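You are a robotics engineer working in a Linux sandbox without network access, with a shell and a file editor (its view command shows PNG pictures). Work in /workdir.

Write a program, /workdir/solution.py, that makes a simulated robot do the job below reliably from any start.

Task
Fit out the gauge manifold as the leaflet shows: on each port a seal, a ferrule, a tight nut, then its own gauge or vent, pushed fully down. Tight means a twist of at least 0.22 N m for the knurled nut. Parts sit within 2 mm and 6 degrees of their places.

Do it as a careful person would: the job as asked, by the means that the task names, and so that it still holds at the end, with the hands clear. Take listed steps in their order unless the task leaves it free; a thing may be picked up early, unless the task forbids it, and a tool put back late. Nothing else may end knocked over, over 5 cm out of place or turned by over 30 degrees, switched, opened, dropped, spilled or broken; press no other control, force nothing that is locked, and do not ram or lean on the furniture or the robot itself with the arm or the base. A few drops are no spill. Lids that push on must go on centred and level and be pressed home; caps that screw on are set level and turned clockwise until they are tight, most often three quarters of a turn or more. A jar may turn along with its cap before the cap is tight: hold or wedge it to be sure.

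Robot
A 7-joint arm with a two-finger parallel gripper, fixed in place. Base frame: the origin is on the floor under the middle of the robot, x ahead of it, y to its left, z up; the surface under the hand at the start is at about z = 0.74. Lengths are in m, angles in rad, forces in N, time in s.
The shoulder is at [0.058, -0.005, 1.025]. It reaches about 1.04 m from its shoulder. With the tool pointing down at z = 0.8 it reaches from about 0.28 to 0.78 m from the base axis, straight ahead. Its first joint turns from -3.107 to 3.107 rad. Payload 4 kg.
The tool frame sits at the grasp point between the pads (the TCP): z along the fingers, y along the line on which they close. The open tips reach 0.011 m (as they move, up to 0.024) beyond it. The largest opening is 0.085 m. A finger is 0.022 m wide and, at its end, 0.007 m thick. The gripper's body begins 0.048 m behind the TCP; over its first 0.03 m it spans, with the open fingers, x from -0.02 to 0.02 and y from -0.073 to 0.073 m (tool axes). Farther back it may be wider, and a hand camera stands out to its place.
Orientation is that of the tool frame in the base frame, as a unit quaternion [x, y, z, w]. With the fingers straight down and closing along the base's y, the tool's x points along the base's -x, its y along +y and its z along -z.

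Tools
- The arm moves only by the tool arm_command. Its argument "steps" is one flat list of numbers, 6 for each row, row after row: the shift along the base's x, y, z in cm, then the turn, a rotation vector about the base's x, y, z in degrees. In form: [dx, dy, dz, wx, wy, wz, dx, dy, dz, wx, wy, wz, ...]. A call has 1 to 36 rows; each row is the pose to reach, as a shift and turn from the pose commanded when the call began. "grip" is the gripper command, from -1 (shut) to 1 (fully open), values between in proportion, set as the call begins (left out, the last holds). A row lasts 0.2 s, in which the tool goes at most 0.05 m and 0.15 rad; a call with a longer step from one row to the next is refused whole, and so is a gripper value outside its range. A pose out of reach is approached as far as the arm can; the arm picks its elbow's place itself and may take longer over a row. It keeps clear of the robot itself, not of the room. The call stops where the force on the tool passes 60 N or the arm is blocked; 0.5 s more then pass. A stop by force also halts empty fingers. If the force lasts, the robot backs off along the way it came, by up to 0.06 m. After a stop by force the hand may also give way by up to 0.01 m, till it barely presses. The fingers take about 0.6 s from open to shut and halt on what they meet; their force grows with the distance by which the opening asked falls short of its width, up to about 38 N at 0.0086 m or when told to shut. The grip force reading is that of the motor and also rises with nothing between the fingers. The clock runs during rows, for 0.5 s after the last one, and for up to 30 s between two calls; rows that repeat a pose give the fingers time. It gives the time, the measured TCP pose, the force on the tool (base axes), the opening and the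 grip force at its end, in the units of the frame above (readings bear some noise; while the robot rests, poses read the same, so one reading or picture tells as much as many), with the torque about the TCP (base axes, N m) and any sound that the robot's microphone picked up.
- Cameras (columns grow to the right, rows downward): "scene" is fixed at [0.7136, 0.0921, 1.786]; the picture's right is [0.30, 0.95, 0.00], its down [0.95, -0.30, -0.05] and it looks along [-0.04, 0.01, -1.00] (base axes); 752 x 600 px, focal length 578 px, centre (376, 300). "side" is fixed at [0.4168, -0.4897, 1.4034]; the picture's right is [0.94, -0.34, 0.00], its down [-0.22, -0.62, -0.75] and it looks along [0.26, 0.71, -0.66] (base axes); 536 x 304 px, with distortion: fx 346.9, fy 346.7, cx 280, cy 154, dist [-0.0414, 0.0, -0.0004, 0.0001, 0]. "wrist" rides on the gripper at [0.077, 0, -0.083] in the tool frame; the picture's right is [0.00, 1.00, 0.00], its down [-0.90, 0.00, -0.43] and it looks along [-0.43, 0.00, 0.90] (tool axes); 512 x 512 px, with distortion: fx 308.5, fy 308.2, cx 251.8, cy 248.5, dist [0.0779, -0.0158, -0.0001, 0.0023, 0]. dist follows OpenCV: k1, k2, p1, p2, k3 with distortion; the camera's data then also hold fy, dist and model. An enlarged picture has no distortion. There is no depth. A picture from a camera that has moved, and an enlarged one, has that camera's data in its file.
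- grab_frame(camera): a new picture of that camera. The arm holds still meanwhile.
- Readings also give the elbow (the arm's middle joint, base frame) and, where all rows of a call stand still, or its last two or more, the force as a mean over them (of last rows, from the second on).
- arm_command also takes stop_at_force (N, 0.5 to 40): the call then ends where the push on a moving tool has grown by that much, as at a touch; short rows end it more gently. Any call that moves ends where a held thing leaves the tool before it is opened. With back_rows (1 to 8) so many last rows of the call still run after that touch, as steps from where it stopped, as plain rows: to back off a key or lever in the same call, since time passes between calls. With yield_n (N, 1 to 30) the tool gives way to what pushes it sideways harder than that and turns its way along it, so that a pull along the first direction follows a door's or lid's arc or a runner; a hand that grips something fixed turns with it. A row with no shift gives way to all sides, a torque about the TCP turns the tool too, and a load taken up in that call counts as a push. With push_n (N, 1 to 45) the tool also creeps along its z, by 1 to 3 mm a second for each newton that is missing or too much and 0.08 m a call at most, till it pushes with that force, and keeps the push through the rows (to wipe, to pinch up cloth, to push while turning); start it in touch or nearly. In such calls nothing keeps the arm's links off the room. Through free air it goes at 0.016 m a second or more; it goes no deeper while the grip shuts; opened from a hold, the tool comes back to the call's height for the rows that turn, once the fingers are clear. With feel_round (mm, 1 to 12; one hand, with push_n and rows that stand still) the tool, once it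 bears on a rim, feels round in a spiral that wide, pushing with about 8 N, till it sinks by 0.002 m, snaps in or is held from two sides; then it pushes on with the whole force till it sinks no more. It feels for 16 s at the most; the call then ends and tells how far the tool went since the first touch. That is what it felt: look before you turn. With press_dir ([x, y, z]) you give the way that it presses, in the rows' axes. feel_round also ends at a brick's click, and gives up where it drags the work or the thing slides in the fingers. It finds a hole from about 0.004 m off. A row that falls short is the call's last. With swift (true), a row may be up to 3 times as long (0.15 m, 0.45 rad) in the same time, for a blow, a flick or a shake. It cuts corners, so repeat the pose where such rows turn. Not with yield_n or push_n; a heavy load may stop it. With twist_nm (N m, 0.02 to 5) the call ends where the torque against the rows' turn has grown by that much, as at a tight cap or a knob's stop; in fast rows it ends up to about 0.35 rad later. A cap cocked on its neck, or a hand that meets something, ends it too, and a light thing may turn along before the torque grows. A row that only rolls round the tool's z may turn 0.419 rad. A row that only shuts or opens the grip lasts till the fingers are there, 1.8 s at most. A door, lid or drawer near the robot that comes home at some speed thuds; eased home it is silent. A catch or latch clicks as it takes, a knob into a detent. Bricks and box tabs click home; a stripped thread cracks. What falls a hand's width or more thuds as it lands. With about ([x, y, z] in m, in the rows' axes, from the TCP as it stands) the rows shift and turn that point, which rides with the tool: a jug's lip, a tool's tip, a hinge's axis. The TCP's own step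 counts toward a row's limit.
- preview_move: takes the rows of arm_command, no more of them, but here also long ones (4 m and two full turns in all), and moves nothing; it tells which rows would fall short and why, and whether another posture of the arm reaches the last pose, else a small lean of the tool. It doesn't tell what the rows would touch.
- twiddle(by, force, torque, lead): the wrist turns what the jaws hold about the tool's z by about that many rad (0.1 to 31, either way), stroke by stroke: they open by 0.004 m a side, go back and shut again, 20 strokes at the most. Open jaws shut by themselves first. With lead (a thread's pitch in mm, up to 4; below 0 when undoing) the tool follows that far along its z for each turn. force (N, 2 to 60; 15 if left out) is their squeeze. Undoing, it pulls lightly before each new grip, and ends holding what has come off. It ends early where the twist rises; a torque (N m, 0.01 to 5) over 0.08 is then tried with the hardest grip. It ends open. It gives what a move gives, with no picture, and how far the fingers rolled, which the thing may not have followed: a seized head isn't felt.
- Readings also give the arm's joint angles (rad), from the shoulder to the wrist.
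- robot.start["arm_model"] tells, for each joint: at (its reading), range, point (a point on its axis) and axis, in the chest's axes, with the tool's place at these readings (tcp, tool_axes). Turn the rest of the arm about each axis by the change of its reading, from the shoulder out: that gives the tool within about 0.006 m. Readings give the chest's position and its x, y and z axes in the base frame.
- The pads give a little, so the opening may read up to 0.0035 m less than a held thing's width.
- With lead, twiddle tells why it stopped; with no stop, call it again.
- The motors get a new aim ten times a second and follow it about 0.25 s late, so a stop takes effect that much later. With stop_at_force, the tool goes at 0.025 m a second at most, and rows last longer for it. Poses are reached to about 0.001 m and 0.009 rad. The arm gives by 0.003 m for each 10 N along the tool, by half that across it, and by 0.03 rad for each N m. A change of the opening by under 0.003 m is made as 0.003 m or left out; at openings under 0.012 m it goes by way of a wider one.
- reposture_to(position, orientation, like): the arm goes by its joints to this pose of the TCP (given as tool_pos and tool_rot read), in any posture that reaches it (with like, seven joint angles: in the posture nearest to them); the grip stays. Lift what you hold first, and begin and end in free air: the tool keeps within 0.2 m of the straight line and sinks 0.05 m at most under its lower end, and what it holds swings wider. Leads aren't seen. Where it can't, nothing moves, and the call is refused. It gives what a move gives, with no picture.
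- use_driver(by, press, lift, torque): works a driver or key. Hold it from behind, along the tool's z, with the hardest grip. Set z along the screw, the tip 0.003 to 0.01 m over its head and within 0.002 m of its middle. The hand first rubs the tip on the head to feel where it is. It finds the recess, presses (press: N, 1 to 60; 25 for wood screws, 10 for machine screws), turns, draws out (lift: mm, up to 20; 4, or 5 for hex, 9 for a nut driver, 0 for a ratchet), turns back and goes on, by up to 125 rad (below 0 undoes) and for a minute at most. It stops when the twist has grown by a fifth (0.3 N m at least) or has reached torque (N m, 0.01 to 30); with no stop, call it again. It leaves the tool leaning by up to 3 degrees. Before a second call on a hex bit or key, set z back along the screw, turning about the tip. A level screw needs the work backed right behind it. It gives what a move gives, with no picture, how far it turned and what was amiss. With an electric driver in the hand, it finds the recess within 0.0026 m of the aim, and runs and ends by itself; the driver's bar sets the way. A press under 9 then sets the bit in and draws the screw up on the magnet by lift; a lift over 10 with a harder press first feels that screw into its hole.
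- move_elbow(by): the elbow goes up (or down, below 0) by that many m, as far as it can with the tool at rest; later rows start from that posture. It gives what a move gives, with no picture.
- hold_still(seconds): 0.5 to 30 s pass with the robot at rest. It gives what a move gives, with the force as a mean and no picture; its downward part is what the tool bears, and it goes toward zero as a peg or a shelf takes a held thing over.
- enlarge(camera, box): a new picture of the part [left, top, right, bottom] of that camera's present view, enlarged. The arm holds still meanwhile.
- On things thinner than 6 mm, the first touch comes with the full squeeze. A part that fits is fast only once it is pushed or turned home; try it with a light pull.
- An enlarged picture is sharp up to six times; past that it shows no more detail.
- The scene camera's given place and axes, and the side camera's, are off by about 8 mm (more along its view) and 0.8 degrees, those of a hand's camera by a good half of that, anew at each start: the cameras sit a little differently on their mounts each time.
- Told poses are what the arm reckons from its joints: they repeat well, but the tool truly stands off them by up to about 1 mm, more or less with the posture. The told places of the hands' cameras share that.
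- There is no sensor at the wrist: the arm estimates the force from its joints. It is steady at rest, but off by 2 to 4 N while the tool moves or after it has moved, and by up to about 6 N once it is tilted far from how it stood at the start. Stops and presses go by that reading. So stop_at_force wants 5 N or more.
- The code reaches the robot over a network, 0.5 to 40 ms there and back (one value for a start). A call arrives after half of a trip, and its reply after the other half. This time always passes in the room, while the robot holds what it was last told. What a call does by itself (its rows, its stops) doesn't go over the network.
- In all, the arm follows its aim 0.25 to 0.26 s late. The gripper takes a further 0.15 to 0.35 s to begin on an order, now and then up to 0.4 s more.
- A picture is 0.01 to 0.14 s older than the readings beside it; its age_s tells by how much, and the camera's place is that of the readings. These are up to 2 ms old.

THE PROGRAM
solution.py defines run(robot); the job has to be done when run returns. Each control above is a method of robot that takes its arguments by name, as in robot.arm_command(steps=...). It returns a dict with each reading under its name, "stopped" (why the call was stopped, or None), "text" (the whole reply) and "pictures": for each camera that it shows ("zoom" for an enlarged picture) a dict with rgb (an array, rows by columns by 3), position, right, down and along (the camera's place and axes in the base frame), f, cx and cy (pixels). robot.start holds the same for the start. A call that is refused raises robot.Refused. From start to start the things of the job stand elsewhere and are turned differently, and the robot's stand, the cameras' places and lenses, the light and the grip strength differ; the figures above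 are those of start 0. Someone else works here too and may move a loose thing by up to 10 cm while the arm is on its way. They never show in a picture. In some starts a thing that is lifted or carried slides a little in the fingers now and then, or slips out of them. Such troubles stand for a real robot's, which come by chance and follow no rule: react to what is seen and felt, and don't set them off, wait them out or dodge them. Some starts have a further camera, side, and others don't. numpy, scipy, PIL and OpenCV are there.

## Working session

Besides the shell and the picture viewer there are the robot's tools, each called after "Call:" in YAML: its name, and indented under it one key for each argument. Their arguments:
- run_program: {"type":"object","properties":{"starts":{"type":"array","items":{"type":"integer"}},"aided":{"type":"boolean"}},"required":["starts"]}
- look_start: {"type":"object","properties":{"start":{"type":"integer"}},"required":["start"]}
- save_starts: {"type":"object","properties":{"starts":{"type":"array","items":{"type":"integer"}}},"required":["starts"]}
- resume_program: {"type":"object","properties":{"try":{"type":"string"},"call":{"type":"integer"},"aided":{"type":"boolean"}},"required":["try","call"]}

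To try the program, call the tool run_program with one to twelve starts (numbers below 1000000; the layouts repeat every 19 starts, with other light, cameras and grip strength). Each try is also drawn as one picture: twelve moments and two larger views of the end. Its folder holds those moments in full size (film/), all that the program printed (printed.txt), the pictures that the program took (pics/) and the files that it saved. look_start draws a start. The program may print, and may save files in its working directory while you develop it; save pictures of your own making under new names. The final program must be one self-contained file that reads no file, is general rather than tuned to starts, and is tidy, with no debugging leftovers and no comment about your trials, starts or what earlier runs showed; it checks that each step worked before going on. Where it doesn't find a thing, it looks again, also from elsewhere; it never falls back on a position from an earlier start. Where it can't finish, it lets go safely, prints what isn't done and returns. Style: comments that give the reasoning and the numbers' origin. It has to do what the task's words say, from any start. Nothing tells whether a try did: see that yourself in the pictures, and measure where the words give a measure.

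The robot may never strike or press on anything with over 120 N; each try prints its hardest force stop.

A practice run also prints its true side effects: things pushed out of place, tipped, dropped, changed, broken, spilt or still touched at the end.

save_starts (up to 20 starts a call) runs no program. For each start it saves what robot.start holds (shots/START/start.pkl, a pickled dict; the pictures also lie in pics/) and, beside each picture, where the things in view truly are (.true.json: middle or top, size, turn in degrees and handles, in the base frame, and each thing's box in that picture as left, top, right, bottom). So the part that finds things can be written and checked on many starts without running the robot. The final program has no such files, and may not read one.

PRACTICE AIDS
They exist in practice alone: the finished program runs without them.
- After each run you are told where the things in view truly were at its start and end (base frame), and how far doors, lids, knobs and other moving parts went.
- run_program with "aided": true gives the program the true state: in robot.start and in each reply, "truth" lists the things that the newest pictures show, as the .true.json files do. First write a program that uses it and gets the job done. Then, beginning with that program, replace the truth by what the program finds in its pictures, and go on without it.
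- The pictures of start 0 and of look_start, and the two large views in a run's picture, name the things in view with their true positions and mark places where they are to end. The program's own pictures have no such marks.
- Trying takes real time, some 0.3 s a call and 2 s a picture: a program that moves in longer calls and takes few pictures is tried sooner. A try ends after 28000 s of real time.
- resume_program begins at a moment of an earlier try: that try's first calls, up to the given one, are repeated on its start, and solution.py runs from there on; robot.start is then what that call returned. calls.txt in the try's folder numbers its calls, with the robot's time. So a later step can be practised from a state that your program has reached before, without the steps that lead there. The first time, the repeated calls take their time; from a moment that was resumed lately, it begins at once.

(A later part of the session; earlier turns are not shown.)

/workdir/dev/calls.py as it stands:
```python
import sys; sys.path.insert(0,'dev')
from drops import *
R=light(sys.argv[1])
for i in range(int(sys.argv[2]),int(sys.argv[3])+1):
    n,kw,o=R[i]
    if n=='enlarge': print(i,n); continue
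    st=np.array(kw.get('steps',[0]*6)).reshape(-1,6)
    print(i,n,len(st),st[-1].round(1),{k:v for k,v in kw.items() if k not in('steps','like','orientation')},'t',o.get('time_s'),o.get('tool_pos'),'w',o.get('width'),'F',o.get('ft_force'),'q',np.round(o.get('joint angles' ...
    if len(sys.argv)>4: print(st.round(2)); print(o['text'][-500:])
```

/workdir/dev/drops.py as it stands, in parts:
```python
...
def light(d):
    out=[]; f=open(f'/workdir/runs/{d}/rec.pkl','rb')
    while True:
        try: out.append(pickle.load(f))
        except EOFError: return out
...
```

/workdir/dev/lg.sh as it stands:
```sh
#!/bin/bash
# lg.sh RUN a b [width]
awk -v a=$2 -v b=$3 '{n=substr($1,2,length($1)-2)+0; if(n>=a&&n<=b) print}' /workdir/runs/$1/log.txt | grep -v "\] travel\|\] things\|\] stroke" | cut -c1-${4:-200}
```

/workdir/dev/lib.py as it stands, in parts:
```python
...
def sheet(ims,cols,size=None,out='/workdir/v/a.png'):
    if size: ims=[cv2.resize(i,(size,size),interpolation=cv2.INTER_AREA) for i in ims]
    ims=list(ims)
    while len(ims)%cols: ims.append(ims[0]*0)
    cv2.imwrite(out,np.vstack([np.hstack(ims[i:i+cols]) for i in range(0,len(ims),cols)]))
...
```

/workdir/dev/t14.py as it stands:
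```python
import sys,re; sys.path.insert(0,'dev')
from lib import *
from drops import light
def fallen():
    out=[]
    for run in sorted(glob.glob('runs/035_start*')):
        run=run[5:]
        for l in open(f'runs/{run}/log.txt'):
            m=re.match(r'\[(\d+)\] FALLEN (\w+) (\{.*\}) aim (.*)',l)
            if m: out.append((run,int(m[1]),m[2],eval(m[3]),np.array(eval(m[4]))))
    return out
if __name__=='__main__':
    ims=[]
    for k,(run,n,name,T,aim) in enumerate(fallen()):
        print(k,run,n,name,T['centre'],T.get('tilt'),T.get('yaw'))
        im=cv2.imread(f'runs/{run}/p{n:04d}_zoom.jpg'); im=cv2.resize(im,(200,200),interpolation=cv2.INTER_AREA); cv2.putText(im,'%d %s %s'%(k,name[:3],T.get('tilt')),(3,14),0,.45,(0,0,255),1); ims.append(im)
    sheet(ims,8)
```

```bash
cd /workdir; dev/lg.sh 051_start112 330 560 180 | head -120; python3 dev/calls.py 051_start112 340 348 | cut -c1-200
```

```text
[336] nut height [0.     0.     0.7812] 3.849 []
[337] tight True
[337] ===== nut 1
[337] plan nut [ 0.5016 -0.3216  0.7494] tilt 0 higher 0 room 19.57 20.57 cost 0.2147
[339] plan nut [ 0.5035 -0.3221  0.7494] tilt 0 higher 0 room 18.59 20.57 cost 0.01668
[341] measure nut [ 0.5022 -0.3222  0.7404] [-1.2969 -0.1094  0.    ] 3.241 
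[341] polarity 3.241 1.313
[342] descend [-0.3915 -0.0934 -0.3716] [-0.7 -0.3 -1.7] 
[343] grip 0.0405 42.1 [-0.6 -0.3 -1.7]
[344] off [-0.3883 -0.6028 -6.6716]
[344] STOP [-0.3883 -0.6028 -6.6716] 9 [-1.13  0.96 -1.05  1.35  0.83  1.29 -0.3 ] [-0.63  0.71  0.    1.38  0.    1.05  0.28] [-0.4, 0.4, -0.3] stopped in row 8: the held thing le
[344] TROUBLE stopped in row 8: the held thing left the tool; the commanded pose is now the measured one
[347] plan nut [ 0.7613 -0.2441  0.7494] tilt 10 higher 0 room 23.2 20.82 cost 0.3553
[349] plan nut [ 0.7612 -0.2445  0.7494] tilt 10 higher 0 room 23.59 20.82 cost 0.2611
[351] measure nut [ 0.7605 -0.2439  0.7404] [-0.6875  0.5938  0.    ] 3.282 
[351] polarity 3.282 1.422
[352] descend [-0.0411 -0.1796  0.4496] [-1.2  2.8  0.4] 
[353] grip 0.0408 35.8 [-1.8  2.9  0.5]
[356] hold nut w 0.0408 [ 0.44  0.58 -0.1 ] 2.547 | [ 1.19  0.56 -0.86] pitch -1.172 2.566 tilt 10.12 []
[357] port 1 port [0.225  0.0625 0.    ] 5.515
[359] descend [-0.1976  0.0587  2.9949] [0.3 1.5 0.8] stopped in row 18: the force on the tool changed by as much as was asked; the commanded pose now lies on the row's line, as fa
[359] short -0.005148
[364] inspect nut [ 0.1875 -0.1125  0.    ]
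[364] polarity 3.78 2.082
[364] ===== tightening 1
[367] descend [ 0.4342  0.0102 -0.1716] [-1.1  1.7 -0.8] 
[368] nut height [0.1697 0.1058 5.1713] 3.645 []
[389] nut height [0.2644 0.1665 1.1892] 3.923 []
[398] nut height [0.0423 0.0266 0.7345] 3.521 []
[399] tight True
[399] ===== nut 2
[399] plan nut [ 0.4079 -0.1229  0.7494] tilt -10 higher 0 room 50.26 20.82 cost 0.5129
[401] plan nut [ 0.4091 -0.1224  0.7494] tilt -10 higher 0 room 49.01 20.82 cost 0.3501
[403] measure nut [ 0.4075 -0.1227  0.7404] [-1.6094 -0.2969  0.    ] 3.156 
[403] polarity 3.156 1.292
[404] descend [ 0.0256 -0.3318  0.2496] [-1.6  0.9 -1.3] 
[405] grip 0.0399 42.5 [-1.6  0.9 -1. ]
[408] hold nut w 0.0399 [0.14 0.48 0.26] 2.873 | [0.39 0.46 0.1 ] pitch -0.2344 2.87 tilt -10.02 []
[409] port 2 port [0.0125 0.125  0.    ] 2.922
[411] descend [-0.287  -0.3256  6.9606] [-1.6  0.7 -0.3] stopped in row 16: the force on the tool changed by as much as was asked; the commanded pose now lies on the row's line, as
[411] short 3.961
[412] feel [-0.587  -0.4256  3.7606] stopped in row 2: it sank and bears again, or is held from two sides; the commanded pose is now the measured one
[412] TROUBLE the nut does not go in
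[415] hold nut w 0.0405 [-0.58  0.38 -4.02] 2.774 | [-0.85  0.39 -3.86] pitch 0.3125 2.788 tilt -10.27 []
[416] port 2 port [0.0375 0.1    0.    ] 2.991
[418] descend [-0.059   0.1985  3.1395] [-3.3  0.4  3.3] 
[418] short 0.1395
[423] inspect nut [ 0.0938 -0.0375  0.    ]
[423] polarity 3.591 1.972
[423] ===== tightening 2
[426] descend [ 0.8204 -0.1897 -0.5716] [-2.1  1.1  0.4] 
[427] nut height [0.2176 0.1879 5.5008] 3.674 []
[448] nut height [0.1898 0.1627 0.7505] 3.686 []
[457] nut height [0.1895 0.1631 0.4536] 3.604 []
[458] tight True
[458] ===== nut 3
[458] plan nut [0.7444 0.6944 0.7494] tilt 58 higher 10 room 0.5864 20.74 cost 7.817
[460] plan nut [0.7495 0.707  0.7494] tilt 65 higher 0 room 13.24 24.52 cost 4.103
[461] off [-0.1935  5.9338 46.9512]
[461] STOP [-0.1935  5.9338 46.9512] 10 [ 0.52  1.6  -1.14  0.46  0.72  0.23  0.5 ] [ 0.69  1.46  0.    0.49 -1.38  0.34  1.52] [-0.1, 1.3, 3.4] stopped in row 10: the arm was bloc
[461] TROUBLE stopped in row 10: the arm was blocked (hand on something outside); the commanded pose is now the measured one
[461] unwind [ 0.52  1.6  -1.14  0.46  0.72  0.23  0.5 ] [ 0.69  1.46  0.    0.49 -1.38  0.34  1.52]
[462] off [-0.9457  0.7782 -2.8366]
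[465] plan nut [0.7495 0.707  0.7494] tilt 65 higher 0 room 13.24 24.52 cost 4.345
[469] strays nut []
[470] polarity 0 0
[470] TROUBLE there is no nut where one seemed to be
[474] strays nut []
[475] polarity 0.4458 0.3217
[475] TROUBLE there is no nut where one seemed to be
[477] plan nut [0.7582 0.6809 0.7494] tilt 58 higher 0 room 9.846 12.24 cost 3.587
[479] plan nut [0.7457 0.686  0.7494] tilt 58 higher 0 room 8.125 12.24 cost 3.82
[480] off [-2.2377 13.1048 41.8519]
[480] STOP [-2.2377 13.1048 41.8519] 8 [ 0.58  1.46 -0.59  0.5  -0.02  0.26  0.71] [ 0.7   1.41  0.    0.52 -1.04  0.35  1.19] [0.3, 1.0, 2.6] stopped in row 8: the arm was blocked
[480] TROUBLE stopped in row 8: the arm was blocked (hand on something outside); the commanded pose is now the measured one
[481] off [ 120.9374  123.4924 -140.2931]
[481] STOP [ 120.9374  123.4924 -140.2931] 12 [ 0.58  1.45 -0.58  0.51 -0.02  0.27  0.7 ] [ 0.7   1.4   0.    0.52 -1.03  0.36  1.17] [1.0, 2.8, 0.6] stopped in row 1: the held thi
[481] plan nut [0.7457 0.686  0.7494] tilt 58 higher 0 room 8.125 12.24 cost 3.838
[483] plan nut [0.7457 0.686  0.7494] tilt 72 higher 4.5 room 6 25.41 cost 5.235
[484] off [-11.1198 -29.2807  46.1365]
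[484] STOP [-11.1198 -29.2807  46.1365] 11 [ 0.28  1.65 -1.3   0.73  0.22  0.22  1.25] [ 0.57  1.39  0.    0.76 -1.84  0.63  2.13] [2.1, 4.4, 0.7] stopped in row 9: the force on th
[484] TROUBLE stopped in row 9: the force on the tool passed its limit at 60 N (the readings are from after the stop); the commanded pose is now the measured one
[484] unwind [ 0.28  1.65 -1.3   0.73  0.22  0.22  1.25] [ 0.57  1.39  0.    0.76 -1.84  0.63  2.13]
[488] plan nut [0.7457 0.686  0.7494] tilt 72 higher 4.5 room 6 25.41 cost 5.462
[490] plan nut [0.7457 0.686  0.7494] tilt 58 higher 0 room 6.23 12.24 cost 4.218
[491] off [-2.1377 14.7048 41.8519]
[491] STOP [-2.1377 14.7048 41.8519] 11 [ 0.61  1.46 -0.47  0.48 -0.23  0.29  0.82] [ 0.7   1.42  0.    0.5  -0.99  0.37  1.15] [-1.0, 2.1, 1.8] stopped in row 11: the arm was bloc
[491] TROUBLE stopped in row 11: the arm was blocked (hand on something outside); the commanded pose is now the measured one
[492] off [ 122.0522  123.1886 -142.9931]
[492] STOP [ 122.0522  123.1886 -142.9931] 12 [ 0.6   1.45 -0.47  0.49 -0.23  0.29  0.82] [ 0.7   1.41  0.    0.51 -1.    0.36  1.16] [0.3, 2.3, 1.6] stopped in row 1: the held thi
[492] plan nut [0.7457 0.686  0.7494] tilt 58 higher 0 room 6.23 12.24 cost 4.219
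[494] plan nut [0.7457 0.686  0.7494] tilt 72 higher 4.5 room 6 25.41 cost 5.235
[495] off [-4.0198  9.1193 41.7365]
[495] STOP [-4.0198  9.1193 41.7365] 11 [ 0.43  1.7  -1.32  0.45  0.02  0.36  1.46] [ 0.6   1.52  0.    0.48 -1.7   0.62  1.92] [-0.5, 0.4, 3.4] stopped in row 11: the arm was bloc
[495] TROUBLE stopped in row 11: the arm was blocked (hand on something outside); the commanded pose is now the measured one
[495] unwind [ 0.43  1.7  -1.32  0.45  0.02  0.36  1.46] [ 0.6   1.52  0.    0.48 -1.7   0.62  1.92]
[499] plan nut [0.7457 0.686  0.7494] tilt 72 higher 4.5 room 6 25.41 cost 5.462
[501] plan nut [0.7519 0.7021 0.7494] tilt 65 higher 0 room 11.35 24.52 cost 4.05
[503] plan nut [0.7676 0.6981 0.7494] tilt 72 higher 0 room 28.05 22.66 cost 4.464
[507] strays nut []
[508] polarity 0.1576 0.3409
[508] TROUBLE there is no nut where one seemed to be
[510] plan nut [0.7556 0.7072 0.7494] tilt 72 higher 0 room 28.88 22.62 cost 4.564
[512] ===== tightening 3
[512] ===== thermal gauge 3
[512] ===== thermocouple gauge 2
[514] strays nut []
[515] polarity 0.3405 0.4077
[515] TROUBLE there is no nut where one seemed to be
[517] plan thermocouple gauge [0.6676 0.2636 0.7929] tilt 0 higher 0 room 26.76 39.42 cost 0.1252
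[519] plan thermocouple gauge [0.6679 0.2641 0.7929] tilt 0 higher 0 room 23.2 39.42 cost 0.009403
[521] measure thermocouple gauge [0.6669 0.2636 0.7404] [-1.0156 -0.4688  0.    ] 1.75 0.803
[522] descend [ 0.0307  0.3614 -0.0325] [-1.8  1.3 -0.6] 
[523] grip 0.0316 42.1 [-1.4  1.2 -0.5]
[526] hold thermocouple gauge w 0.0316 [ 0.09  0.69 -0.39] 2.004 | [ 0.38  0.7  -0.19] pitch -0.3125 2.054 tilt -0.08902 []
[527] port 2 nut [ 0.025  -0.1125  0.    ] 2.919
[529] descend [ 0.3354 -0.6473 16.8099] [-0.8  0.4 -2.2] stopped in row 23: the force on the tool changed by as much as was asked; the commanded pose now lies on the row's line, as
[529] short 13.81
[534] colour 0.6828
[534] inspect thermocouple gauge [ 0.325  -0.375   1.0625]
340 arm_command 8 [  0.2  -0.  -10.1   0.    0.    0. ] {'grip': 0.15294117647058814} t 546.1 [0.5037, -0.3221, 0.7866] w 0.0488 F [-0.3, 0.6, 0.2] q [-1.11  1.08 -0.97  1.44  0.94  1.12 -0.38] 
341 enlarge
342 arm_command 11 [-0.1 -0.  -2.2  0.   0.  -0. ] {'stop_at_force': 7} t 548.9 [0.5018, -0.3223, 0.7648] w 0.0488 F [-0.7, -0.3, -1.7] q [-1.11  1.12 -0.96  1.45  0.98  1.09 -0.4 ] 
343 arm_command 1 [0 0 0 0 0 0] {'grip': -0.24705882352941178} t 550.6 [0.5019, -0.3223, 0.7649] w 0.0405 F [-0.6, -0.3, -1.7] q [-1.11  1.12 -0.96  1.45  0.98  1.09 -0.4 ] 
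344 arm_command 9 [ 0.1  0.  12.3  0.   0.  -0. ] {} t 552.5 [0.5031, -0.3227, 0.8815] w 0.0299 F [-0.4, 0.4, -0.3] q [-1.13  0.96 -1.05  1.35  0.83  1.29 -0.3 ] stopped in row 8: the held thing left 
345 arm_command 1 [0 0 0 0 0 0] {'grip': 0.15294117647058814} t 553.6 [0.5031, -0.3227, 0.8814] w 0.0488 F [-0.8, 1.3, -0.8] q [-1.13  0.96 -1.05  1.35  0.83  1.29 -0.3 ] 
346 arm_command 7 [ -1.6   1.2   9.3 -10.2 -19.3 -15.9] {} t 555.5 [0.487, -0.3114, 0.9742] w 0.0488 F [0.6, 0.9, -1.3] q [-1.36  0.6  -1.13  1.74  0.85  0.88 -0.71] 
347 enlarge
348 arm_command 10 [26.6  7.2 -8.4  6.5 10.1  6.1] {'grip': 0.6235294117647059} t 558.7 [0.753, -0.239, 0.8893] w 0.0689 F [-0.5, 1.7, -0.4] q [-0.52  1.18 -0.91  0.59  0.9   1.42 -0.47] 
```

```bash
cd /workdir; dev/lg.sh 051_start109 95 320 200 | head -120; cat dev/drops.py | head -40
```

```text
[95] descend [ 0.0575  0.1695 -0.0898] [0.4 0.5 0.2] 
[100] seal 1 0
[100] inspect seal [0. 0. 0.]
[100] ===== seal 3
[100] plan seal [ 0.6282 -0.1873  0.7575] tilt 0 higher 0 room 9.568 24.3 cost 0.2411
[102] plan seal [ 0.6282 -0.1873  0.7575] tilt 0 higher 0 room 9.568 24.3 cost 0.1364
[104] measure seal [ 0.6271 -0.1875  0.7555] [-1.0625 -0.1875  0.    ] 2.792 
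[105] descend [ 0.1586  0.3695 -0.4559] [-0.5 -1.1  0.8] 
[106] grip 0.0136 19.2 [-0.5 -1.2  1. ]
[109] hold seal w 0.0136 [-0.42  1.17  0.  ] 4.544 | [-0.45  1.16  0.  ] pitch 1.094 4.932 tilt 0.1146 TRUE [-0.2 -0.1 -0.5] tilt 0
[110] port 3 port [ 0.25   -0.2375  0.    ] 4.156
[112] descend [0.315  0.332  0.0008] [-0.5 -0.6  0.3] 
[117] seal 0.4583 0.1875
[117] inspect seal [0. 0. 6.]
[119] strays seal [(array([0.6859, 0.1823, 0.816 ]), -6, np.True_)]
[119] righting seal [0.6859 0.1823 0.816 ] steep True flip False rise 2 [0. 0. 0.] tilt 0 0 seat [0.4848 0.1591 0.7415] 3.678
[119] righting seal [0.6859 0.1823 0.816 ] steep True flip False rise 2 [0. 0. 0.] tilt 0 0 seat [ 0.4848 -0.0409  0.7415] 3.678
[119] righting seal [0.6859 0.1823 0.816 ] steep True flip False rise 2 [0.007 0.    0.   ] tilt 0 0 seat [0.4848 0.1591 0.7415] 4.678
[119] righting seal [0.6859 0.1823 0.816 ] steep True flip False rise 2 [0.007 0.    0.   ] tilt 0 0 seat [ 0.4848 -0.0409  0.7415] 4.678
[119] righting seal [0.6859 0.1823 0.816 ] steep True flip False rise 4 [0. 0. 0.] tilt 0 0 seat [0.4848 0.1591 0.7415] 3.823
[119] righting seal [0.6859 0.1823 0.816 ] steep True flip False rise 4 [0. 0. 0.] tilt 0 0 seat [ 0.4848 -0.0409  0.7415] 3.823
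[119] righting seal [0.6859 0.1823 0.816 ] steep True flip False rise 4 [0.007 0.    0.   ] tilt 0 0 seat [0.4848 0.1591 0.7415] 4.823
[119] righting seal [0.6859 0.1823 0.816 ] steep True flip False rise 4 [0.007 0.    0.   ] tilt 0 0 seat [ 0.4848 -0.0409  0.7415] 4.823
[119] righting seal [0.6859 0.1823 0.816 ] steep True flip False rise 6 [0. 0. 0.] tilt 0 0 seat [0.4848 0.1591 0.7415] 4.135
[119] righting seal [0.6859 0.1823 0.816 ] steep True flip False rise 6 [0. 0. 0.] tilt 0 0 seat [ 0.4848 -0.0409  0.7415] 4.135
[122] descend [ 0.5253 -0.2743  0.3054] [-2.1 -0.7 -0.8] 
[123] pinch 0.0316 19.1 [-3.5 -3.2 -0.7]
[124] TROUBLE the fingers have no proper hold of the fallen seal
[129] seal 0.4167 0.2708
[129] inspect seal [0. 0. 6.]
[131] strays seal [(array([0.6858, 0.1823, 0.816 ]), -4, np.True_)]
[131] righting seal [0.6858 0.1823 0.816 ] steep True flip False rise 2 [0. 0. 0.] tilt 0 0 seat [0.4848 0.1591 0.7415] 3.682
[131] righting seal [0.6858 0.1823 0.816 ] steep True flip False rise 2 [0. 0. 0.] tilt 0 0 seat [ 0.4848 -0.0409  0.7415] 3.682
[131] righting seal [0.6858 0.1823 0.816 ] steep True flip False rise 2 [0.007 0.    0.   ] tilt 0 0 seat [0.4848 0.1591 0.7415] 4.682
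[131] righting seal [0.6858 0.1823 0.816 ] steep True flip False rise 2 [0.007 0.    0.   ] tilt 0 0 seat [ 0.4848 -0.0409  0.7415] 4.682
[131] righting seal [0.6858 0.1823 0.816 ] steep True flip False rise 4 [0. 0. 0.] tilt 0 0 seat [0.4848 0.1591 0.7415] 3.826
[131] righting seal [0.6858 0.1823 0.816 ] steep True flip False rise 4 [0. 0. 0.] tilt 0 0 seat [ 0.4848 -0.0409  0.7415] 3.826
[131] righting seal [0.6858 0.1823 0.816 ] steep True flip False rise 4 [0.007 0.    0.   ] tilt 0 0 seat [0.4848 0.1591 0.7415] 4.826
[131] righting seal [0.6858 0.1823 0.816 ] steep True flip False rise 4 [0.007 0.    0.   ] tilt 0 0 seat [ 0.4848 -0.0409  0.7415] 4.826
[131] righting seal [0.6858 0.1823 0.816 ] steep True flip False rise 6 [0. 0. 0.] tilt 0 0 seat [0.4848 0.1591 0.7415] 4.137
[131] righting seal [0.6858 0.1823 0.816 ] steep True flip False rise 6 [0. 0. 0.] tilt 0 0 seat [ 0.4848 -0.0409  0.7415] 4.137
[134] descend [ 0.2284 -0.3254 -0.0811] [-0.2  0.2  0.5] 
[135] pinch 0.032 19.7 [-2.  -2.   0.5]
[136] TROUBLE the fingers have no proper hold of the fallen seal
[141] seal 0.375 0.3125
[141] inspect seal [0. 0. 6.]
[143] strays seal [(array([0.6856, 0.1824, 0.816 ]), -3, np.True_)]
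[143] righting seal [0.6856 0.1824 0.816 ] steep True flip False rise 2 [0. 0. 0.] tilt 0 0 seat [0.4848 0.1591 0.7415] 3.652
[143] righting seal [0.6856 0.1824 0.816 ] steep True flip False rise 2 [0. 0. 0.] tilt 0 0 seat [ 0.4848 -0.0409  0.7415] 3.652
[143] righting seal [0.6856 0.1824 0.816 ] steep True flip False rise 2 [0.007 0.    0.   ] tilt 0 0 seat [0.4848 0.1591 0.7415] 4.652
[143] righting seal [0.6856 0.1824 0.816 ] steep True flip False rise 2 [0.007 0.    0.   ] tilt 0 0 seat [ 0.4848 -0.0409  0.7415] 4.652
[143] righting seal [0.6856 0.1824 0.816 ] steep True flip False rise 4 [0. 0. 0.] tilt 0 0 seat [0.4848 0.1591 0.7415] 3.801
[143] righting seal [0.6856 0.1824 0.816 ] steep True flip False rise 4 [0. 0. 0.] tilt 0 0 seat [ 0.4848 -0.0409  0.7415] 3.801
[143] righting seal [0.6856 0.1824 0.816 ] steep True flip False rise 4 [0.007 0.    0.   ] tilt 0 0 seat [0.4848 0.1591 0.7415] 4.801
[143] righting seal [0.6856 0.1824 0.816 ] steep True flip False rise 4 [0.007 0.    0.   ] tilt 0 0 seat [ 0.4848 -0.0409  0.7415] 4.801
[143] righting seal [0.6856 0.1824 0.816 ] steep True flip False rise 6 [0. 0. 0.] tilt 0 0 seat [0.4848 0.1591 0.7415] 4.116
[143] righting seal [0.6856 0.1824 0.816 ] steep True flip False rise 6 [0. 0. 0.] tilt 0 0 seat [ 0.4848 -0.0409  0.7415] 4.116
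[146] descend [-0.0312 -0.0385  0.8607] [-1.3  0.8  2.1] 
[147] pinch 0.0312 19.1 [-2.1 -1.9  3. ]
[148] TROUBLE the fingers have no proper hold of the fallen seal
[153] seal 0.125 0.2083
[153] inspect seal [0. 0. 6.]
[155] strays seal [(array([0.6854, 0.179 , 0.816 ]), 0, np.True_)]
[155] righting seal [0.6854 0.179  0.816 ] steep True flip False rise 2 [0. 0. 0.] tilt 0 0 seat [0.4848 0.1591 0.7415] 3.662
[155] righting seal [0.6854 0.179  0.816 ] steep True flip False rise 2 [0. 0. 0.] tilt 0 0 seat [ 0.4848 -0.0409  0.7415] 3.662
[155] righting seal [0.6854 0.179  0.816 ] steep True flip False rise 2 [0.007 0.    0.   ] tilt 0 0 seat [0.4848 0.1591 0.7415] 4.662
[155] righting seal [0.6854 0.179  0.816 ] steep True flip False rise 2 [0.007 0.    0.   ] tilt 0 0 seat [ 0.4848 -0.0409  0.7415] 4.662
[155] righting seal [0.6854 0.179  0.816 ] steep True flip False rise 4 [0. 0. 0.] tilt 0 0 seat [0.4848 0.1591 0.7415] 3.809
[155] righting seal [0.6854 0.179  0.816 ] steep True flip False rise 4 [0. 0. 0.] tilt 0 0 seat [ 0.4848 -0.0409  0.7415] 3.809
[155] righting seal [0.6854 0.179  0.816 ] steep True flip False rise 4 [0.007 0.    0.   ] tilt 0 0 seat [0.4848 0.1591 0.7415] 4.809
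[155] righting seal [0.6854 0.179  0.816 ] steep True flip False rise 4 [0.007 0.    0.   ] tilt 0 0 seat [ 0.4848 -0.0409  0.7415] 4.809
[155] righting seal [0.6854 0.179  0.816 ] steep True flip False rise 6 [0. 0. 0.] tilt 0 0 seat [0.4848 0.1591 0.7415] 4.122
[155] righting seal [0.6854 0.179  0.816 ] steep True flip False rise 6 [0. 0. 0.] tilt 0 0 seat [ 0.4848 -0.0409  0.7415] 4.122
[158] descend [ 0.1729  0.627  -0.7105] [-0.5  0.1  0.1] 
[159] pinch 0.0328 19.3 [0.  0.3 0. ]
[160] TROUBLE the fingers have no proper hold of the fallen seal
[165] seal 0.1042 0.1667
[165] inspect seal [0. 0. 6.]
[167] strays seal [(array([0.6856, 0.1787, 0.816 ]), 0, np.True_)]
[167] righting seal [0.6856 0.1787 0.816 ] steep True flip False rise 2 [0. 0. 0.] tilt 0 0 seat [0.4848 0.1591 0.7415] 3.666
[167] righting seal [0.6856 0.1787 0.816 ] steep True flip False rise 2 [0. 0. 0.] tilt 0 0 seat [ 0.4848 -0.0409  0.7415] 3.666
[167] righting seal [0.6856 0.1787 0.816 ] steep True flip False rise 2 [0.007 0.    0.   ] tilt 0 0 seat [0.4848 0.1591 0.7415] 4.666
[167] righting seal [0.6856 0.1787 0.816 ] steep True flip False rise 2 [0.007 0.    0.   ] tilt 0 0 seat [ 0.4848 -0.0409  0.7415] 4.666
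[167] righting seal [0.6856 0.1787 0.816 ] steep True flip False rise 4 [0. 0. 0.] tilt 0 0 seat [0.4848 0.1591 0.7415] 3.812
[167] righting seal [0.6856 0.1787 0.816 ] steep True flip False rise 4 [0. 0. 0.] tilt 0 0 seat [ 0.4848 -0.0409  0.7415] 3.812
[167] righting seal [0.6856 0.1787 0.816 ] steep True flip False rise 4 [0.007 0.    0.   ] tilt 0 0 seat [0.4848 0.1591 0.7415] 4.812
[167] righting seal [0.6856 0.1787 0.816 ] steep True flip False rise 4 [0.007 0.    0.   ] tilt 0 0 seat [ 0.4848 -0.0409  0.7415] 4.812
[167] righting seal [0.6856 0.1787 0.816 ] steep True flip False rise 6 [0. 0. 0.] tilt 0 0 seat [0.4848 0.1591 0.7415] 4.124
[167] righting seal [0.6856 0.1787 0.816 ] steep True flip False rise 6 [0. 0. 0.] tilt 0 0 seat [ 0.4848 -0.0409  0.7415] 4.124
[170] descend [-0.0559  0.011  -0.2007] [ 0.1 -0.4 -0.5] 
[171] pinch 0.0328 19.6 [ 0.5  1.7 -0.3]
[172] TROUBLE the fingers have no proper hold of the fallen seal
[177] seal 0.125 0.1875
[177] inspect seal [0. 0. 6.]
[179] strays seal [(array([0.6853, 0.1789, 0.8159]), 0, np.True_)]
[179] righting seal [0.6853 0.1789 0.8159] steep True flip False rise 2 [0. 0. 0.] tilt 0 0 seat [0.4848 0.1591 0.7415] 3.703
[179] righting seal [0.6853 0.1789 0.8159] steep True flip False rise 2 [0. 0. 0.] tilt 0 0 seat [ 0.4848 -0.0409  0.7415] 3.703
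[179] righting seal [0.6853 0.1789 0.8159] steep True flip False rise 2 [0.007 0.    0.   ] tilt 0 0 seat [0.4848 0.1591 0.7415] 4.703
[179] righting seal [0.6853 0.1789 0.8159] steep True flip False rise 2 [0.007 0.    0.   ] tilt 0 0 seat [ 0.4848 -0.0409  0.7415] 4.703
[179] righting seal [0.6853 0.1789 0.8159] steep True flip False rise 4 [0. 0. 0.] tilt 0 0 seat [0.4848 0.1591 0.7415] 3.842
[179] righting seal [0.6853 0.1789 0.8159] steep True flip False rise 4 [0. 0. 0.] tilt 0 0 seat [ 0.4848 -0.0409  0.7415] 3.842
[179] righting seal [0.6853 0.1789 0.8159] steep True flip False rise 4 [0.007 0.    0.   ] tilt 0 0 seat [0.4848 0.1591 0.7415] 4.842
[179] righting seal [0.6853 0.1789 0.8159] steep True flip False rise 4 [0.007 0.    0.   ] tilt 0 0 seat [ 0.4848 -0.0409  0.7415] 4.842
[179] righting seal [0.6853 0.1789 0.8159] steep True flip False rise 6 [0. 0. 0.] tilt 0 0 seat [0.4848 0.1591 0.7415] 4.147
[179] righting seal [0.6853 0.1789 0.8159] steep True flip False rise 6 [0. 0. 0.] tilt 0 0 seat [ 0.4848 -0.0409  0.7415] 4.147
[182] descend [-0.3254 -0.1632 -0.4241] [-0.1 -0.8 -0.6] 
[183] pinch 0.0328 19.6 [ 0.3  1.4 -0.7]
[184] TROUBLE the fingers have no proper hold of the fallen seal
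[189] seal 0.125 0.2083
[189] inspect seal [0. 0. 6.]
[191] strays seal [(array([0.6853, 0.1789, 0.816 ]), 0, np.True_)]
[191] righting seal [0.6853 0.1789 0.816 ] steep True flip False rise 2 [0. 0. 0.] tilt 0 0 seat [0.4848 0.1591 0.7415] 3.687
[191] righting seal [0.6853 0.1789 0.816 ] steep True flip False rise 2 [0. 0. 0.] tilt 0 0 seat [ 0.4848 -0.0409  0.7415] 3.687
[191] righting seal [0.6853 0.1789 0.816 ] steep True flip False rise 2 [0.007 0.    0.   ] tilt 0 0 seat [0.4848 0.1591 0.7415] 4.686
[191] righting seal [0.6853 0.1789 0.816 ] steep True flip False rise 2 [0.007 0.    0.   ] tilt 0 0 seat [ 0.4848 -0.0409  0.7415] 4.686
[191] righting seal [0.6853 0.1789 0.816 ] steep True flip False rise 4 [0. 0. 0.] tilt 0 0 seat [0.4848 0.1591 0.7415] 3.828
[191] righting seal [0.6853 0.1789 0.816 ] steep True flip False rise 4 [0. 0. 0.] tilt 0 0 seat [ 0.4848 -0.0409  0.7415] 3.828
[191] righting seal [0.6853 0.1789 0.816 ] steep True flip False rise 4 [0.007 0.    0.   ] tilt 0 0 seat [0.4848 0.1591 0.7415] 4.828
[191] righting seal [0.6853 0.1789 0.816 ] steep True flip False rise 4 [0.007 0.    0.   ] tilt 0 0 seat [ 0.4848 -0.0409  0.7415] 4.828
[191] righting seal [0.6853 0.1789 0.816 ] steep True flip False rise 6 [0. 0. 0.] tilt 0 0 seat [0.4848 0.1591 0.7415] 4.137
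import sys; sys.path.insert(0,'dev')
import pickle,glob,os,numpy as np,re
np.set_printoptions(precision=3,suppress=True,linewidth=200)
def light(d):
    out=[]; f=open(f'/workdir/runs/{d}/rec.pkl','rb')
    while True:
        try: out.append(pickle.load(f))
        except EOFError: return out
if __name__=='__main__':
  for run in [r[5:] for a in sys.argv[1:] for r in sorted(glob.glob(f'runs/{a}*')) if os.path.exists(r+'/rec.pkl')]:
    R=light(run)
    for i,(n,kw,o) in enumerate(R):
        if o.get('stopped') and 'left the tool' in o['stopped']:
            g=max(j for j in range(i) if R[j][0]=='arm_command' and 'grip' in R[j][1] and len(R[j][1]['steps'])==6)
            p0=np.array(R[g][2]['tool_pos'])
            name=[m for m in re.findall(r'\[(\d+)\] measure (\w+)',open(f'runs/{run}/log.txt').read()) if int(m[0])<=i][-1][1]
            def T(j): return [t for t in R[j][2].get('truth') or [] if name in t['name'] and 'board' not in t['name'] and not (name=='thermal' and 'couple' in t['name'])]
            before=[np.array(t['centre']) for j in range(max(0,g-40),g) for t in T(j) if np.linalg.norm(np.array(t['centre'])-p0)>0.06]
            print(run,i,name,'t %.1f'%(o['time_s']-R[g][2]['time_s']),'calls',i-g,'from',p0,'to',np.array(o['tool_pos']),'w',R[g][2]['width'],R[g][2]['gripper_force'],'->',o['width'],o['stopped'][:17])
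            seen=None
            for j in range(i,min(i+9,len(R))):
                now=[(t['centre'],t.get('tilt')) for t in T(j) if all(np.linalg.norm(b-t['centre'])>0.003 for b in before)]
                if now and now!=seen: print('      ',j,now); seen=now
```

```bash
cd /workdir; dev/lg.sh 051_start109 236 330 200 | grep -v "] righting" | head -60; python3 - <<'E'
import sys; sys.path.insert(0,'dev')
from lib import *
from drops import light
R=light('051_start109'); last=None
for i in range(108,330):
    T=[(t['centre'],t.get('tilt'),t.get('yaw')) for t in R[i][2].get('truth') or [] if 'seal' in t['name'] and 'board' not in t['name'] and abs(t['centre'][1]-0.179)<0.03]
    if T and T!=last: print(i,R[i][0],T); last=T
for i in (112,113,114,115,121,122,123,124,299,300,301,302): print(i,R[i][2]['tool_pos'],R[i][2]['tool_rot'],R[i][2]['width'])
ims=[cv2.imread('runs/051_start109/p%04d_zoom.jpg'%n) for n in (109,117,129,141,153,165)]
sheet(ims,3,450)
E
```

```text
[237] seal 0.125 0.1667
[237] inspect seal [0. 0. 6.]
[239] strays seal [(array([0.6854, 0.1788, 0.8161]), 0, np.True_)]
[242] descend [-0.0229 -0.2936 -0.0621] [-1.2  0.5 -1.1] 
[243] pinch 0.0324 20.1 [-0.8  2.5 -1.1]
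[244] TROUBLE the fingers have no proper hold of the fallen seal
[247] ===== ferrule 0
[274] strays seal []
[274] strays seal [(array([0.6865, 0.1773, 0.8157]), -2, np.True_)]
[274] strays seal []
[274] strays seal []
[274] strays seal []
[274] strays seal []
[281] strays seal []
[281] strays seal []
[281] strays seal []
[281] strays seal []
[281] strays seal []
[281] strays seal []
[288] strays seal []
[288] strays seal []
[288] strays seal []
[288] strays seal []
[288] strays seal []
[288] strays seal []
[295] strays seal [(array([0.6831, 0.1767, 0.8158]), -168, np.True_)]
[295] strays seal []
[295] strays seal []
[295] strays seal []
[295] strays seal []
[295] strays seal []
[295] search [] [('seal', array([0.6831, 0.1767, 0.8178]))]
[297] strays seal [(array([0.6852, 0.1786, 0.8163]), 0, np.True_)]
[300] descend [0.3582 0.4037 0.2652] [-1.3  0.4 -0.1] 
[301] pinch 0.002 15 [-0.9 -1.9  1.2]
[305] descend [-0.0095  0.0304 11.8441] [-0.3 -0.9  0.1] stopped in row 13: the force on the tool changed by as much as was asked; the commanded pose now lies on the row's line, as far along as the to
[310] descend [-0.6895  0.1307  0.0007] [-0.2  0.1 -0.7] 
[313] plan ferrule [0.5176 0.0554 0.7455] tilt 0 higher 0 room 29.92 23.33 cost 0.05926
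[315] plan ferrule [0.5197 0.0551 0.7455] tilt 0 higher 0 room 28.68 23.33 cost 0.00643
[317] measure ferrule [0.518  0.0547 0.7405] [-1.6875 -0.3906  0.    ] 2.835 
[318] descend [-0.1322  0.0875  0.1688] [-0.3 -0.7  0.9] 
[319] grip 0.0276 20.2 [-0.3 -0.6  0.8]
[322] hold ferrule w 0.0276 [-0.08  0.89 -0.22] 2.529 | [-0.29  0.92 -0.02] pitch 0.3906 2.54 tilt 0.1142 TRUE [-0.5  0.1 -0.6] tilt 0
[323] port 0 port [ 0.275 -0.1    0.   ] 3.737
[325] descend [ 0.1027 -0.1766  1.5769] [-1.  -0.3  3.7] 
[325] short -1.423
[330] inspect ferrule [0.1375 0.025  0.    ]
[330] ===== ferrule 1
[330] plan ferrule [0.5685 0.0876 0.7455] tilt 0 higher 0 room 30.34 25.74 cost 0.072
108 arm_command [([0.645, 0.181, 0.88], 0, -93.0)]
111 arm_command [([0.685, 0.18, 0.841], 0, -92.0)]
112 arm_command [([0.685, 0.18, 0.819], 0, -92.0)]
113 arm_command [([0.685, 0.181, 0.816], 107, -179.0)]
114 arm_command [([0.685, 0.183, 0.816], 120, -179.0)]
148 arm_command [([0.685, 0.18, 0.817], 90, 180.0)]
301 arm_command [([0.685, 0.178, 0.817], 90, 179.0)]
302 arm_command [([0.684, 0.178, 0.879], 90, 180.0)]
303 arm_command [([0.484, 0.159, 0.867], 90, -180.0)]
304 arm_command [([0.484, 0.159, 0.763], 90, -180.0)]
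305 arm_command [([0.484, 0.159, 0.754], 90, -180.0)]
307 arm_command [([0.487, 0.159, 0.753], 90, -180.0)]
112 [0.6852, 0.1803, 0.8403] [1.0, -0.004, -0.003, 0.0] 0.0136
113 [0.6851, 0.1801, 0.8403] [1.0, 0.001, -0.003, 0.0] 0.0144
114 [0.685, 0.18, 0.8402] [1.0, 0.001, -0.003, 0.0] 0.0364
115 [0.6847, 0.18, 0.9023] [1.0, 0.001, -0.003, 0.0] 0.0364
121 [0.6859, 0.1824, 0.8629] [0.999, -0.05, 0.001, 0.001] 0.0364
122 [0.6864, 0.182, 0.8378] [0.999, -0.05, 0.0, 0.001] 0.0364
123 [0.6862, 0.18, 0.8381] [0.999, -0.051, 0.0, 0.004] 0.0316
124 [0.6861, 0.1818, 0.837] [0.999, -0.051, 0.0, -0.001] 0.0368
299 [0.6856, 0.1783, 0.8637] [1.0, 0.001, 0.0, -0.002] 0.0364
300 [0.6856, 0.179, 0.8381] [1.0, -0.003, -0.001, 0.001] 0.0364
301 [0.6862, 0.1781, 0.8398] [1.0, -0.003, 0.001, 0.002] 0.002
302 [0.6848, 0.1785, 0.9016] [1.0, -0.002, 0.0, 0.001] 0.002
```

View /workdir/v/a.png

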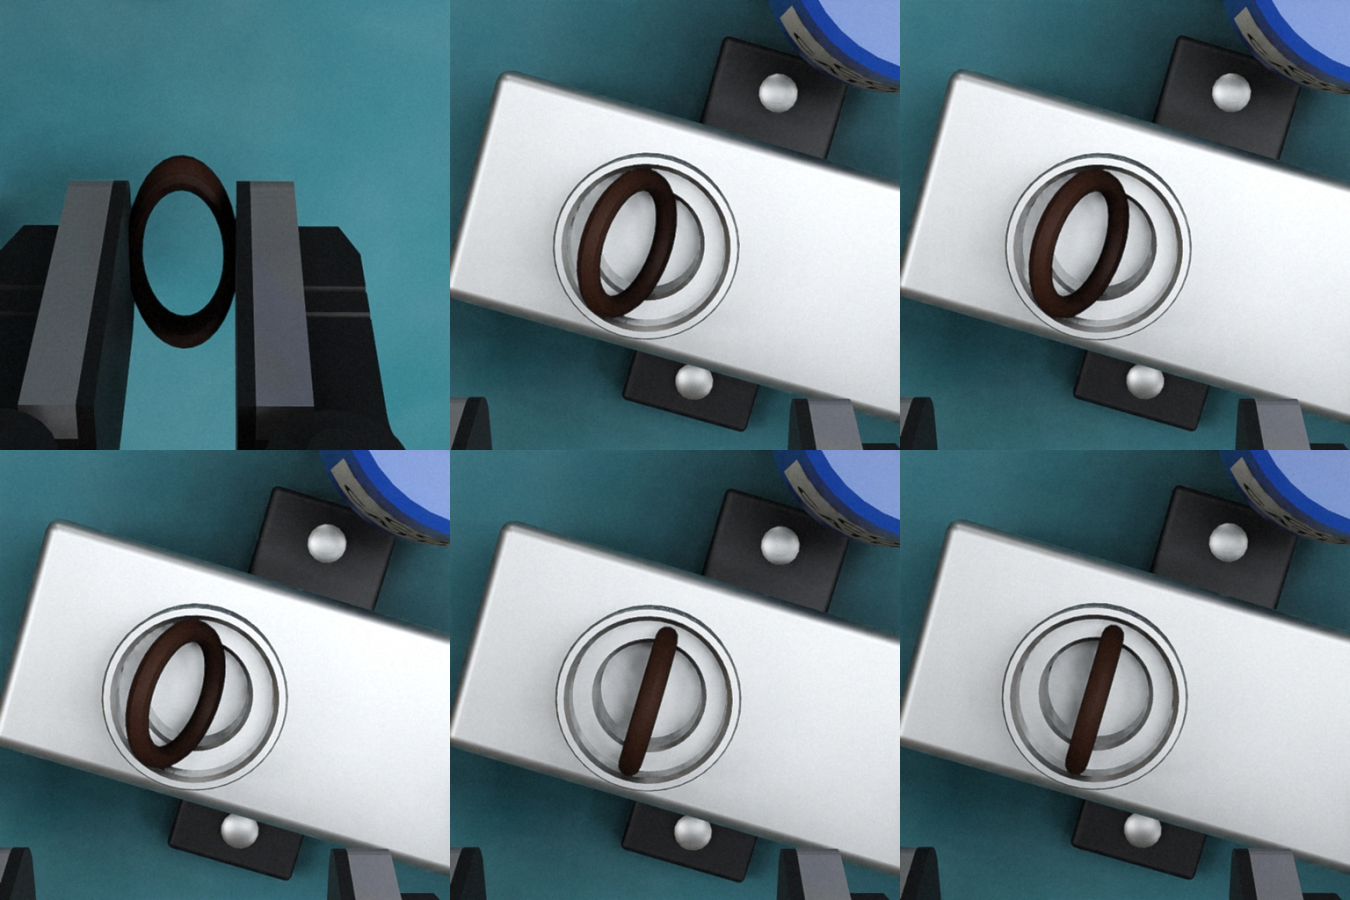

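```bash
cd /workdir; awk '{n=substr($1,2,length($1)-2)+0; if(n>=555&&n<=650) print}' runs/051_start109/log.txt | grep -v "] travel" | cut -c1-260 | head -70; python3 dev/drops.py 051_start109; cat dev/t15.py; python3 - <<'E'
import sys; sys.path.insert(0,'dev')
from lib import *
ims=[cv2.imread(f) for f in sorted(glob.glob('runs/051_start109/p0*_zoom.jpg')) if 568<=int(f[-13:-9])<=594]
print(len(ims)); sheet(ims[:12],4,420)
E
```

```text
[557] colour 0.9923
[557] inspect vent fitting [ 0.05   0.15  -0.375]
[559] descend [ 0.2835 -0.1805  5.9007] [-2.2  0.1  8.6] 
[559] push -0.09928
[560] ===== thermal gauge 3
[560] ===== thermocouple gauge 2
[560] plan thermocouple gauge [0.5595 0.4219 0.793 ] tilt 0 higher 0 room 53.99 12.68 cost 0.2184
[562] things ferrule(0.852 0.237 1.39) nut(0.473 -0.276 1.38) seal(0.489 0.142 1.22) thermoc(0.559 0.422 0.85) thermal(0.544 0.252 0.86)
[562] plan thermocouple gauge [0.5587 0.4216 0.793 ] tilt 0 higher 0 room 54.64 12.68 cost 0.04707
[564] measure thermocouple gauge [0.5577 0.4218 0.7405] [-0.9219  0.1563  0.    ] 2.1 0.902
[565] descend [-0.141  -0.452  -0.1329] [-1.1 -0.4 -1.8] 
[566] grip 0.0316 16 [-1.  -0.6 -1.8]
[568] off [-4.5767 95.506   0.1   ]
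[568] STOP [-4.5767 95.506   0.1   ] 12 [ 0.05  0.87 -0.57  0.94  0.42  1.43  0.1 ] [ 0.28  0.81  0.    0.95 -0.01  1.38  0.33] [-0.6, 0.9, -2.4] stopped in row 9: the held thing left the tool; the commanded pose is 
[568] TROUBLE stopped in row 9: the held thing left the tool; the commanded pose is now the measured one
[571] things nut(0.473 -0.276 1.38) thermal(0.544 0.252 0.86) ferrule(0.853 0.235 1.38) seal(0.485 0.139 1.26)
[573] colour 0.05483
[573] inspect thermocouple gauge None
[575] things nut(0.473 -0.276 1.38) thermal(0.544 0.252 0.86) ferrule(0.854 0.236 1.39) seal(0.486 0.138 0.85)
[577] things nut(0.473 -0.276 1.38) thermal(0.544 0.252 0.86) ferrule(0.854 0.236 1.39) seal(0.486 0.138 0.85)
[579] things nut(0.473 -0.276 1.38) seal(0.486 0.138 0.85) thermal(0.544 0.253 0.85) ferrule(0.853 0.236 1.42)
[581] things nut(0.473 -0.276 1.38) thermal(0.544 0.253 0.85) ferrule(0.853 0.236 1.42) seal(0.484 0.138 1.07)
[583] things nut(0.473 -0.276 1.38) thermal(0.544 0.253 0.85) ferrule(0.853 0.236 1.42) seal(0.484 0.138 1.07)
[585] things nut(0.473 -0.276 1.38) thermal(0.544 0.253 0.85) ferrule(0.853 0.235 1.41) seal(0.487 0.139 0.84)
[587] things nut(0.473 -0.276 1.38) thermal(0.544 0.253 0.85) seal(0.487 0.139 0.84) ferrule(0.853 0.236 1.40)
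[589] things nut(0.473 -0.276 1.38) seal(0.487 0.139 0.84) ferrule(0.853 0.236 1.40) thermal(0.545 0.252 0.84)
[591] things seal(0.487 0.139 0.84) ferrule(0.853 0.236 1.40) thermal(0.545 0.252 0.84) nut(0.470 -0.275 1.50)
[593] things seal(0.487 0.139 0.84) ferrule(0.853 0.236 1.40) thermal(0.545 0.252 0.84) nut(0.470 -0.275 1.50)
[593] search ['thermocouple gauge'] []
[593] TROUBLE no loose thermocouple gauge is to be seen
[595] things seal(0.487 0.139 0.84) ferrule(0.853 0.236 1.40) thermal(0.545 0.252 0.84) nut(0.470 -0.275 1.50)
[597] colour 0.06953
[597] inspect thermocouple gauge None
[599] things thermal(0.545 0.252 0.84) nut(0.470 -0.275 1.50) ferrule(0.853 0.235 1.41) seal(0.486 0.138 0.87)
[601] things thermal(0.545 0.252 0.84) nut(0.470 -0.275 1.50) ferrule(0.853 0.235 1.41) seal(0.486 0.138 0.87)
[603] things nut(0.470 -0.275 1.50) seal(0.486 0.138 0.87) thermal(0.543 0.252 0.86) ferrule(0.853 0.237 1.42)
[605] things nut(0.470 -0.275 1.50) thermal(0.543 0.252 0.86) ferrule(0.853 0.237 1.42) seal(0.485 0.137 1.04)
[607] things nut(0.470 -0.275 1.50) thermal(0.543 0.252 0.86) ferrule(0.853 0.237 1.42) seal(0.485 0.137 1.04)
[609] things nut(0.470 -0.275 1.50) thermal(0.543 0.252 0.86) ferrule(0.854 0.236 1.42) seal(0.487 0.139 0.88)
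[611] things nut(0.470 -0.275 1.50) thermal(0.543 0.252 0.86) seal(0.487 0.139 0.88) ferrule(0.852 0.237 1.40)
[613] things nut(0.470 -0.275 1.50) thermal(0.543 0.252 0.86) seal(0.487 0.139 0.88) ferrule(0.852 0.237 1.40)
[615] things thermal(0.543 0.252 0.86) seal(0.487 0.139 0.88) ferrule(0.852 0.237 1.40) nut(0.469 -0.276 1.50)
[617] things thermal(0.543 0.252 0.86) seal(0.487 0.139 0.88) ferrule(0.852 0.237 1.40) nut(0.469 -0.276 1.50)
[617] search ['thermocouple gauge'] []
[617] TROUBLE no loose thermocouple gauge is to be seen
[619] things thermal(0.543 0.252 0.86) seal(0.487 0.139 0.88) ferrule(0.852 0.237 1.40) nut(0.469 -0.276 1.50)
[621] colour 0.05144
[621] inspect thermocouple gauge None
[623] things thermal(0.543 0.252 0.86) nut(0.469 -0.276 1.50) ferrule(0.854 0.236 1.40) seal(0.486 0.138 0.92)
[625] things thermal(0.543 0.252 0.86) nut(0.469 -0.276 1.50) ferrule(0.854 0.236 1.40) seal(0.486 0.138 0.92)
[627] things nut(0.469 -0.276 1.50) seal(0.486 0.138 0.92) thermal(0.543 0.252 0.85) ferrule(0.853 0.236 1.43)
[629] things nut(0.469 -0.276 1.50) thermal(0.543 0.252 0.85) ferrule(0.853 0.236 1.43) seal(0.485 0.137 1.02)
[631] things nut(0.469 -0.276 1.50) thermal(0.543 0.252 0.85) ferrule(0.853 0.236 1.43) seal(0.485 0.137 1.02)
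[633] things nut(0.469 -0.276 1.50) thermal(0.543 0.252 0.85) ferrule(0.854 0.236 1.42) seal(0.486 0.140 0.88)
[635] things nut(0.469 -0.276 1.50) thermal(0.543 0.252 0.85) seal(0.486 0.140 0.88) ferrule(0.853 0.237 1.40)
[637] things nut(0.469 -0.276 1.50) thermal(0.543 0.252 0.85) seal(0.486 0.140 0.88) ferrule(0.853 0.237 1.40)
[639] things thermal(0.543 0.252 0.85) seal(0.486 0.140 0.88) ferrule(0.853 0.237 1.40) nut(0.470 -0.275 1.50)
[641] things thermal(0.543 0.252 0.85) seal(0.486 0.140 0.88) ferrule(0.853 0.237 1.40) nut(0.470 -0.275 1.50)
[641] search ['thermocouple gauge'] []
[641] TROUBLE no loose thermocouple gauge is to be seen
[643] things thermal(0.543 0.252 0.85) seal(0.486 0.140 0.88) ferrule(0.853 0.237 1.40) nut(0.470 -0.275 1.50)
051_start109 568 thermocouple t 4.7 calls 2 from [0.557 0.421 0.824] to [0.649 0.168 0.947] w 0.0316 16.0 -> 0.0228 stopped in row 9:
       568 [([0.611, 0.188, 0.758], 82)]
       569 [([0.458, 0.192, 0.756], 90)]
       570 [([0.433, 0.193, 0.756], 90)]
import sys; sys.path.insert(0,'dev')
from t14 import *
exec(src('a_head','b_vision','c_world','d_arm','e_plan'))
def log(*a):
    if a[0]=='polarity': print('   ',*a)
N={s.name:s for s in RINGS}
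def view_at(run,R,n,mount,gain=None):
    last=[o for _,_,o in R[:n] if o.get('tool_pos') is not None][-1]
    p=dict(R[n][2]['pictures']['zoom']); p['rgb']=cv2.imread(f'runs/{run}/'+p['rgb'])[:,:,::-1]
    v=View(p,mount,gain); pose=Pose(np.array(last['tool_pos']),Rotation.from_quat(last['tool_rot']).as_matrix())
    for body in hand_bodies(last['width']+2*MM): v.cover(pose(body))
    return v
if __name__=='__main__':
  for k,(run,n,name,T,aim) in enumerate(fallen()):
    R=light(run); b,mount=bench_of(globals(),f'runs/{run}/state_{n-2:04d}.txt'); c=np.array(T['centre'])
    w=view_at(run,R,n-2,mount); v=view_at(run,R,n,mount,w.gain)
    print(k,name,c,T['tilt'],T['yaw'])
    for tag,u in (('wide',w),('close',v)):
        S=b.strays(u,N[name]); print('   ',tag,[((s.pose.p-[c[0],c[1],0.74])*1000,round(s.pose.yaw/DEG),s.steep) for s in S])
    if name=='nut': upended(view_at(run,R,n,mount),Pose.level([c[0],c[1],0.74]))
12
```

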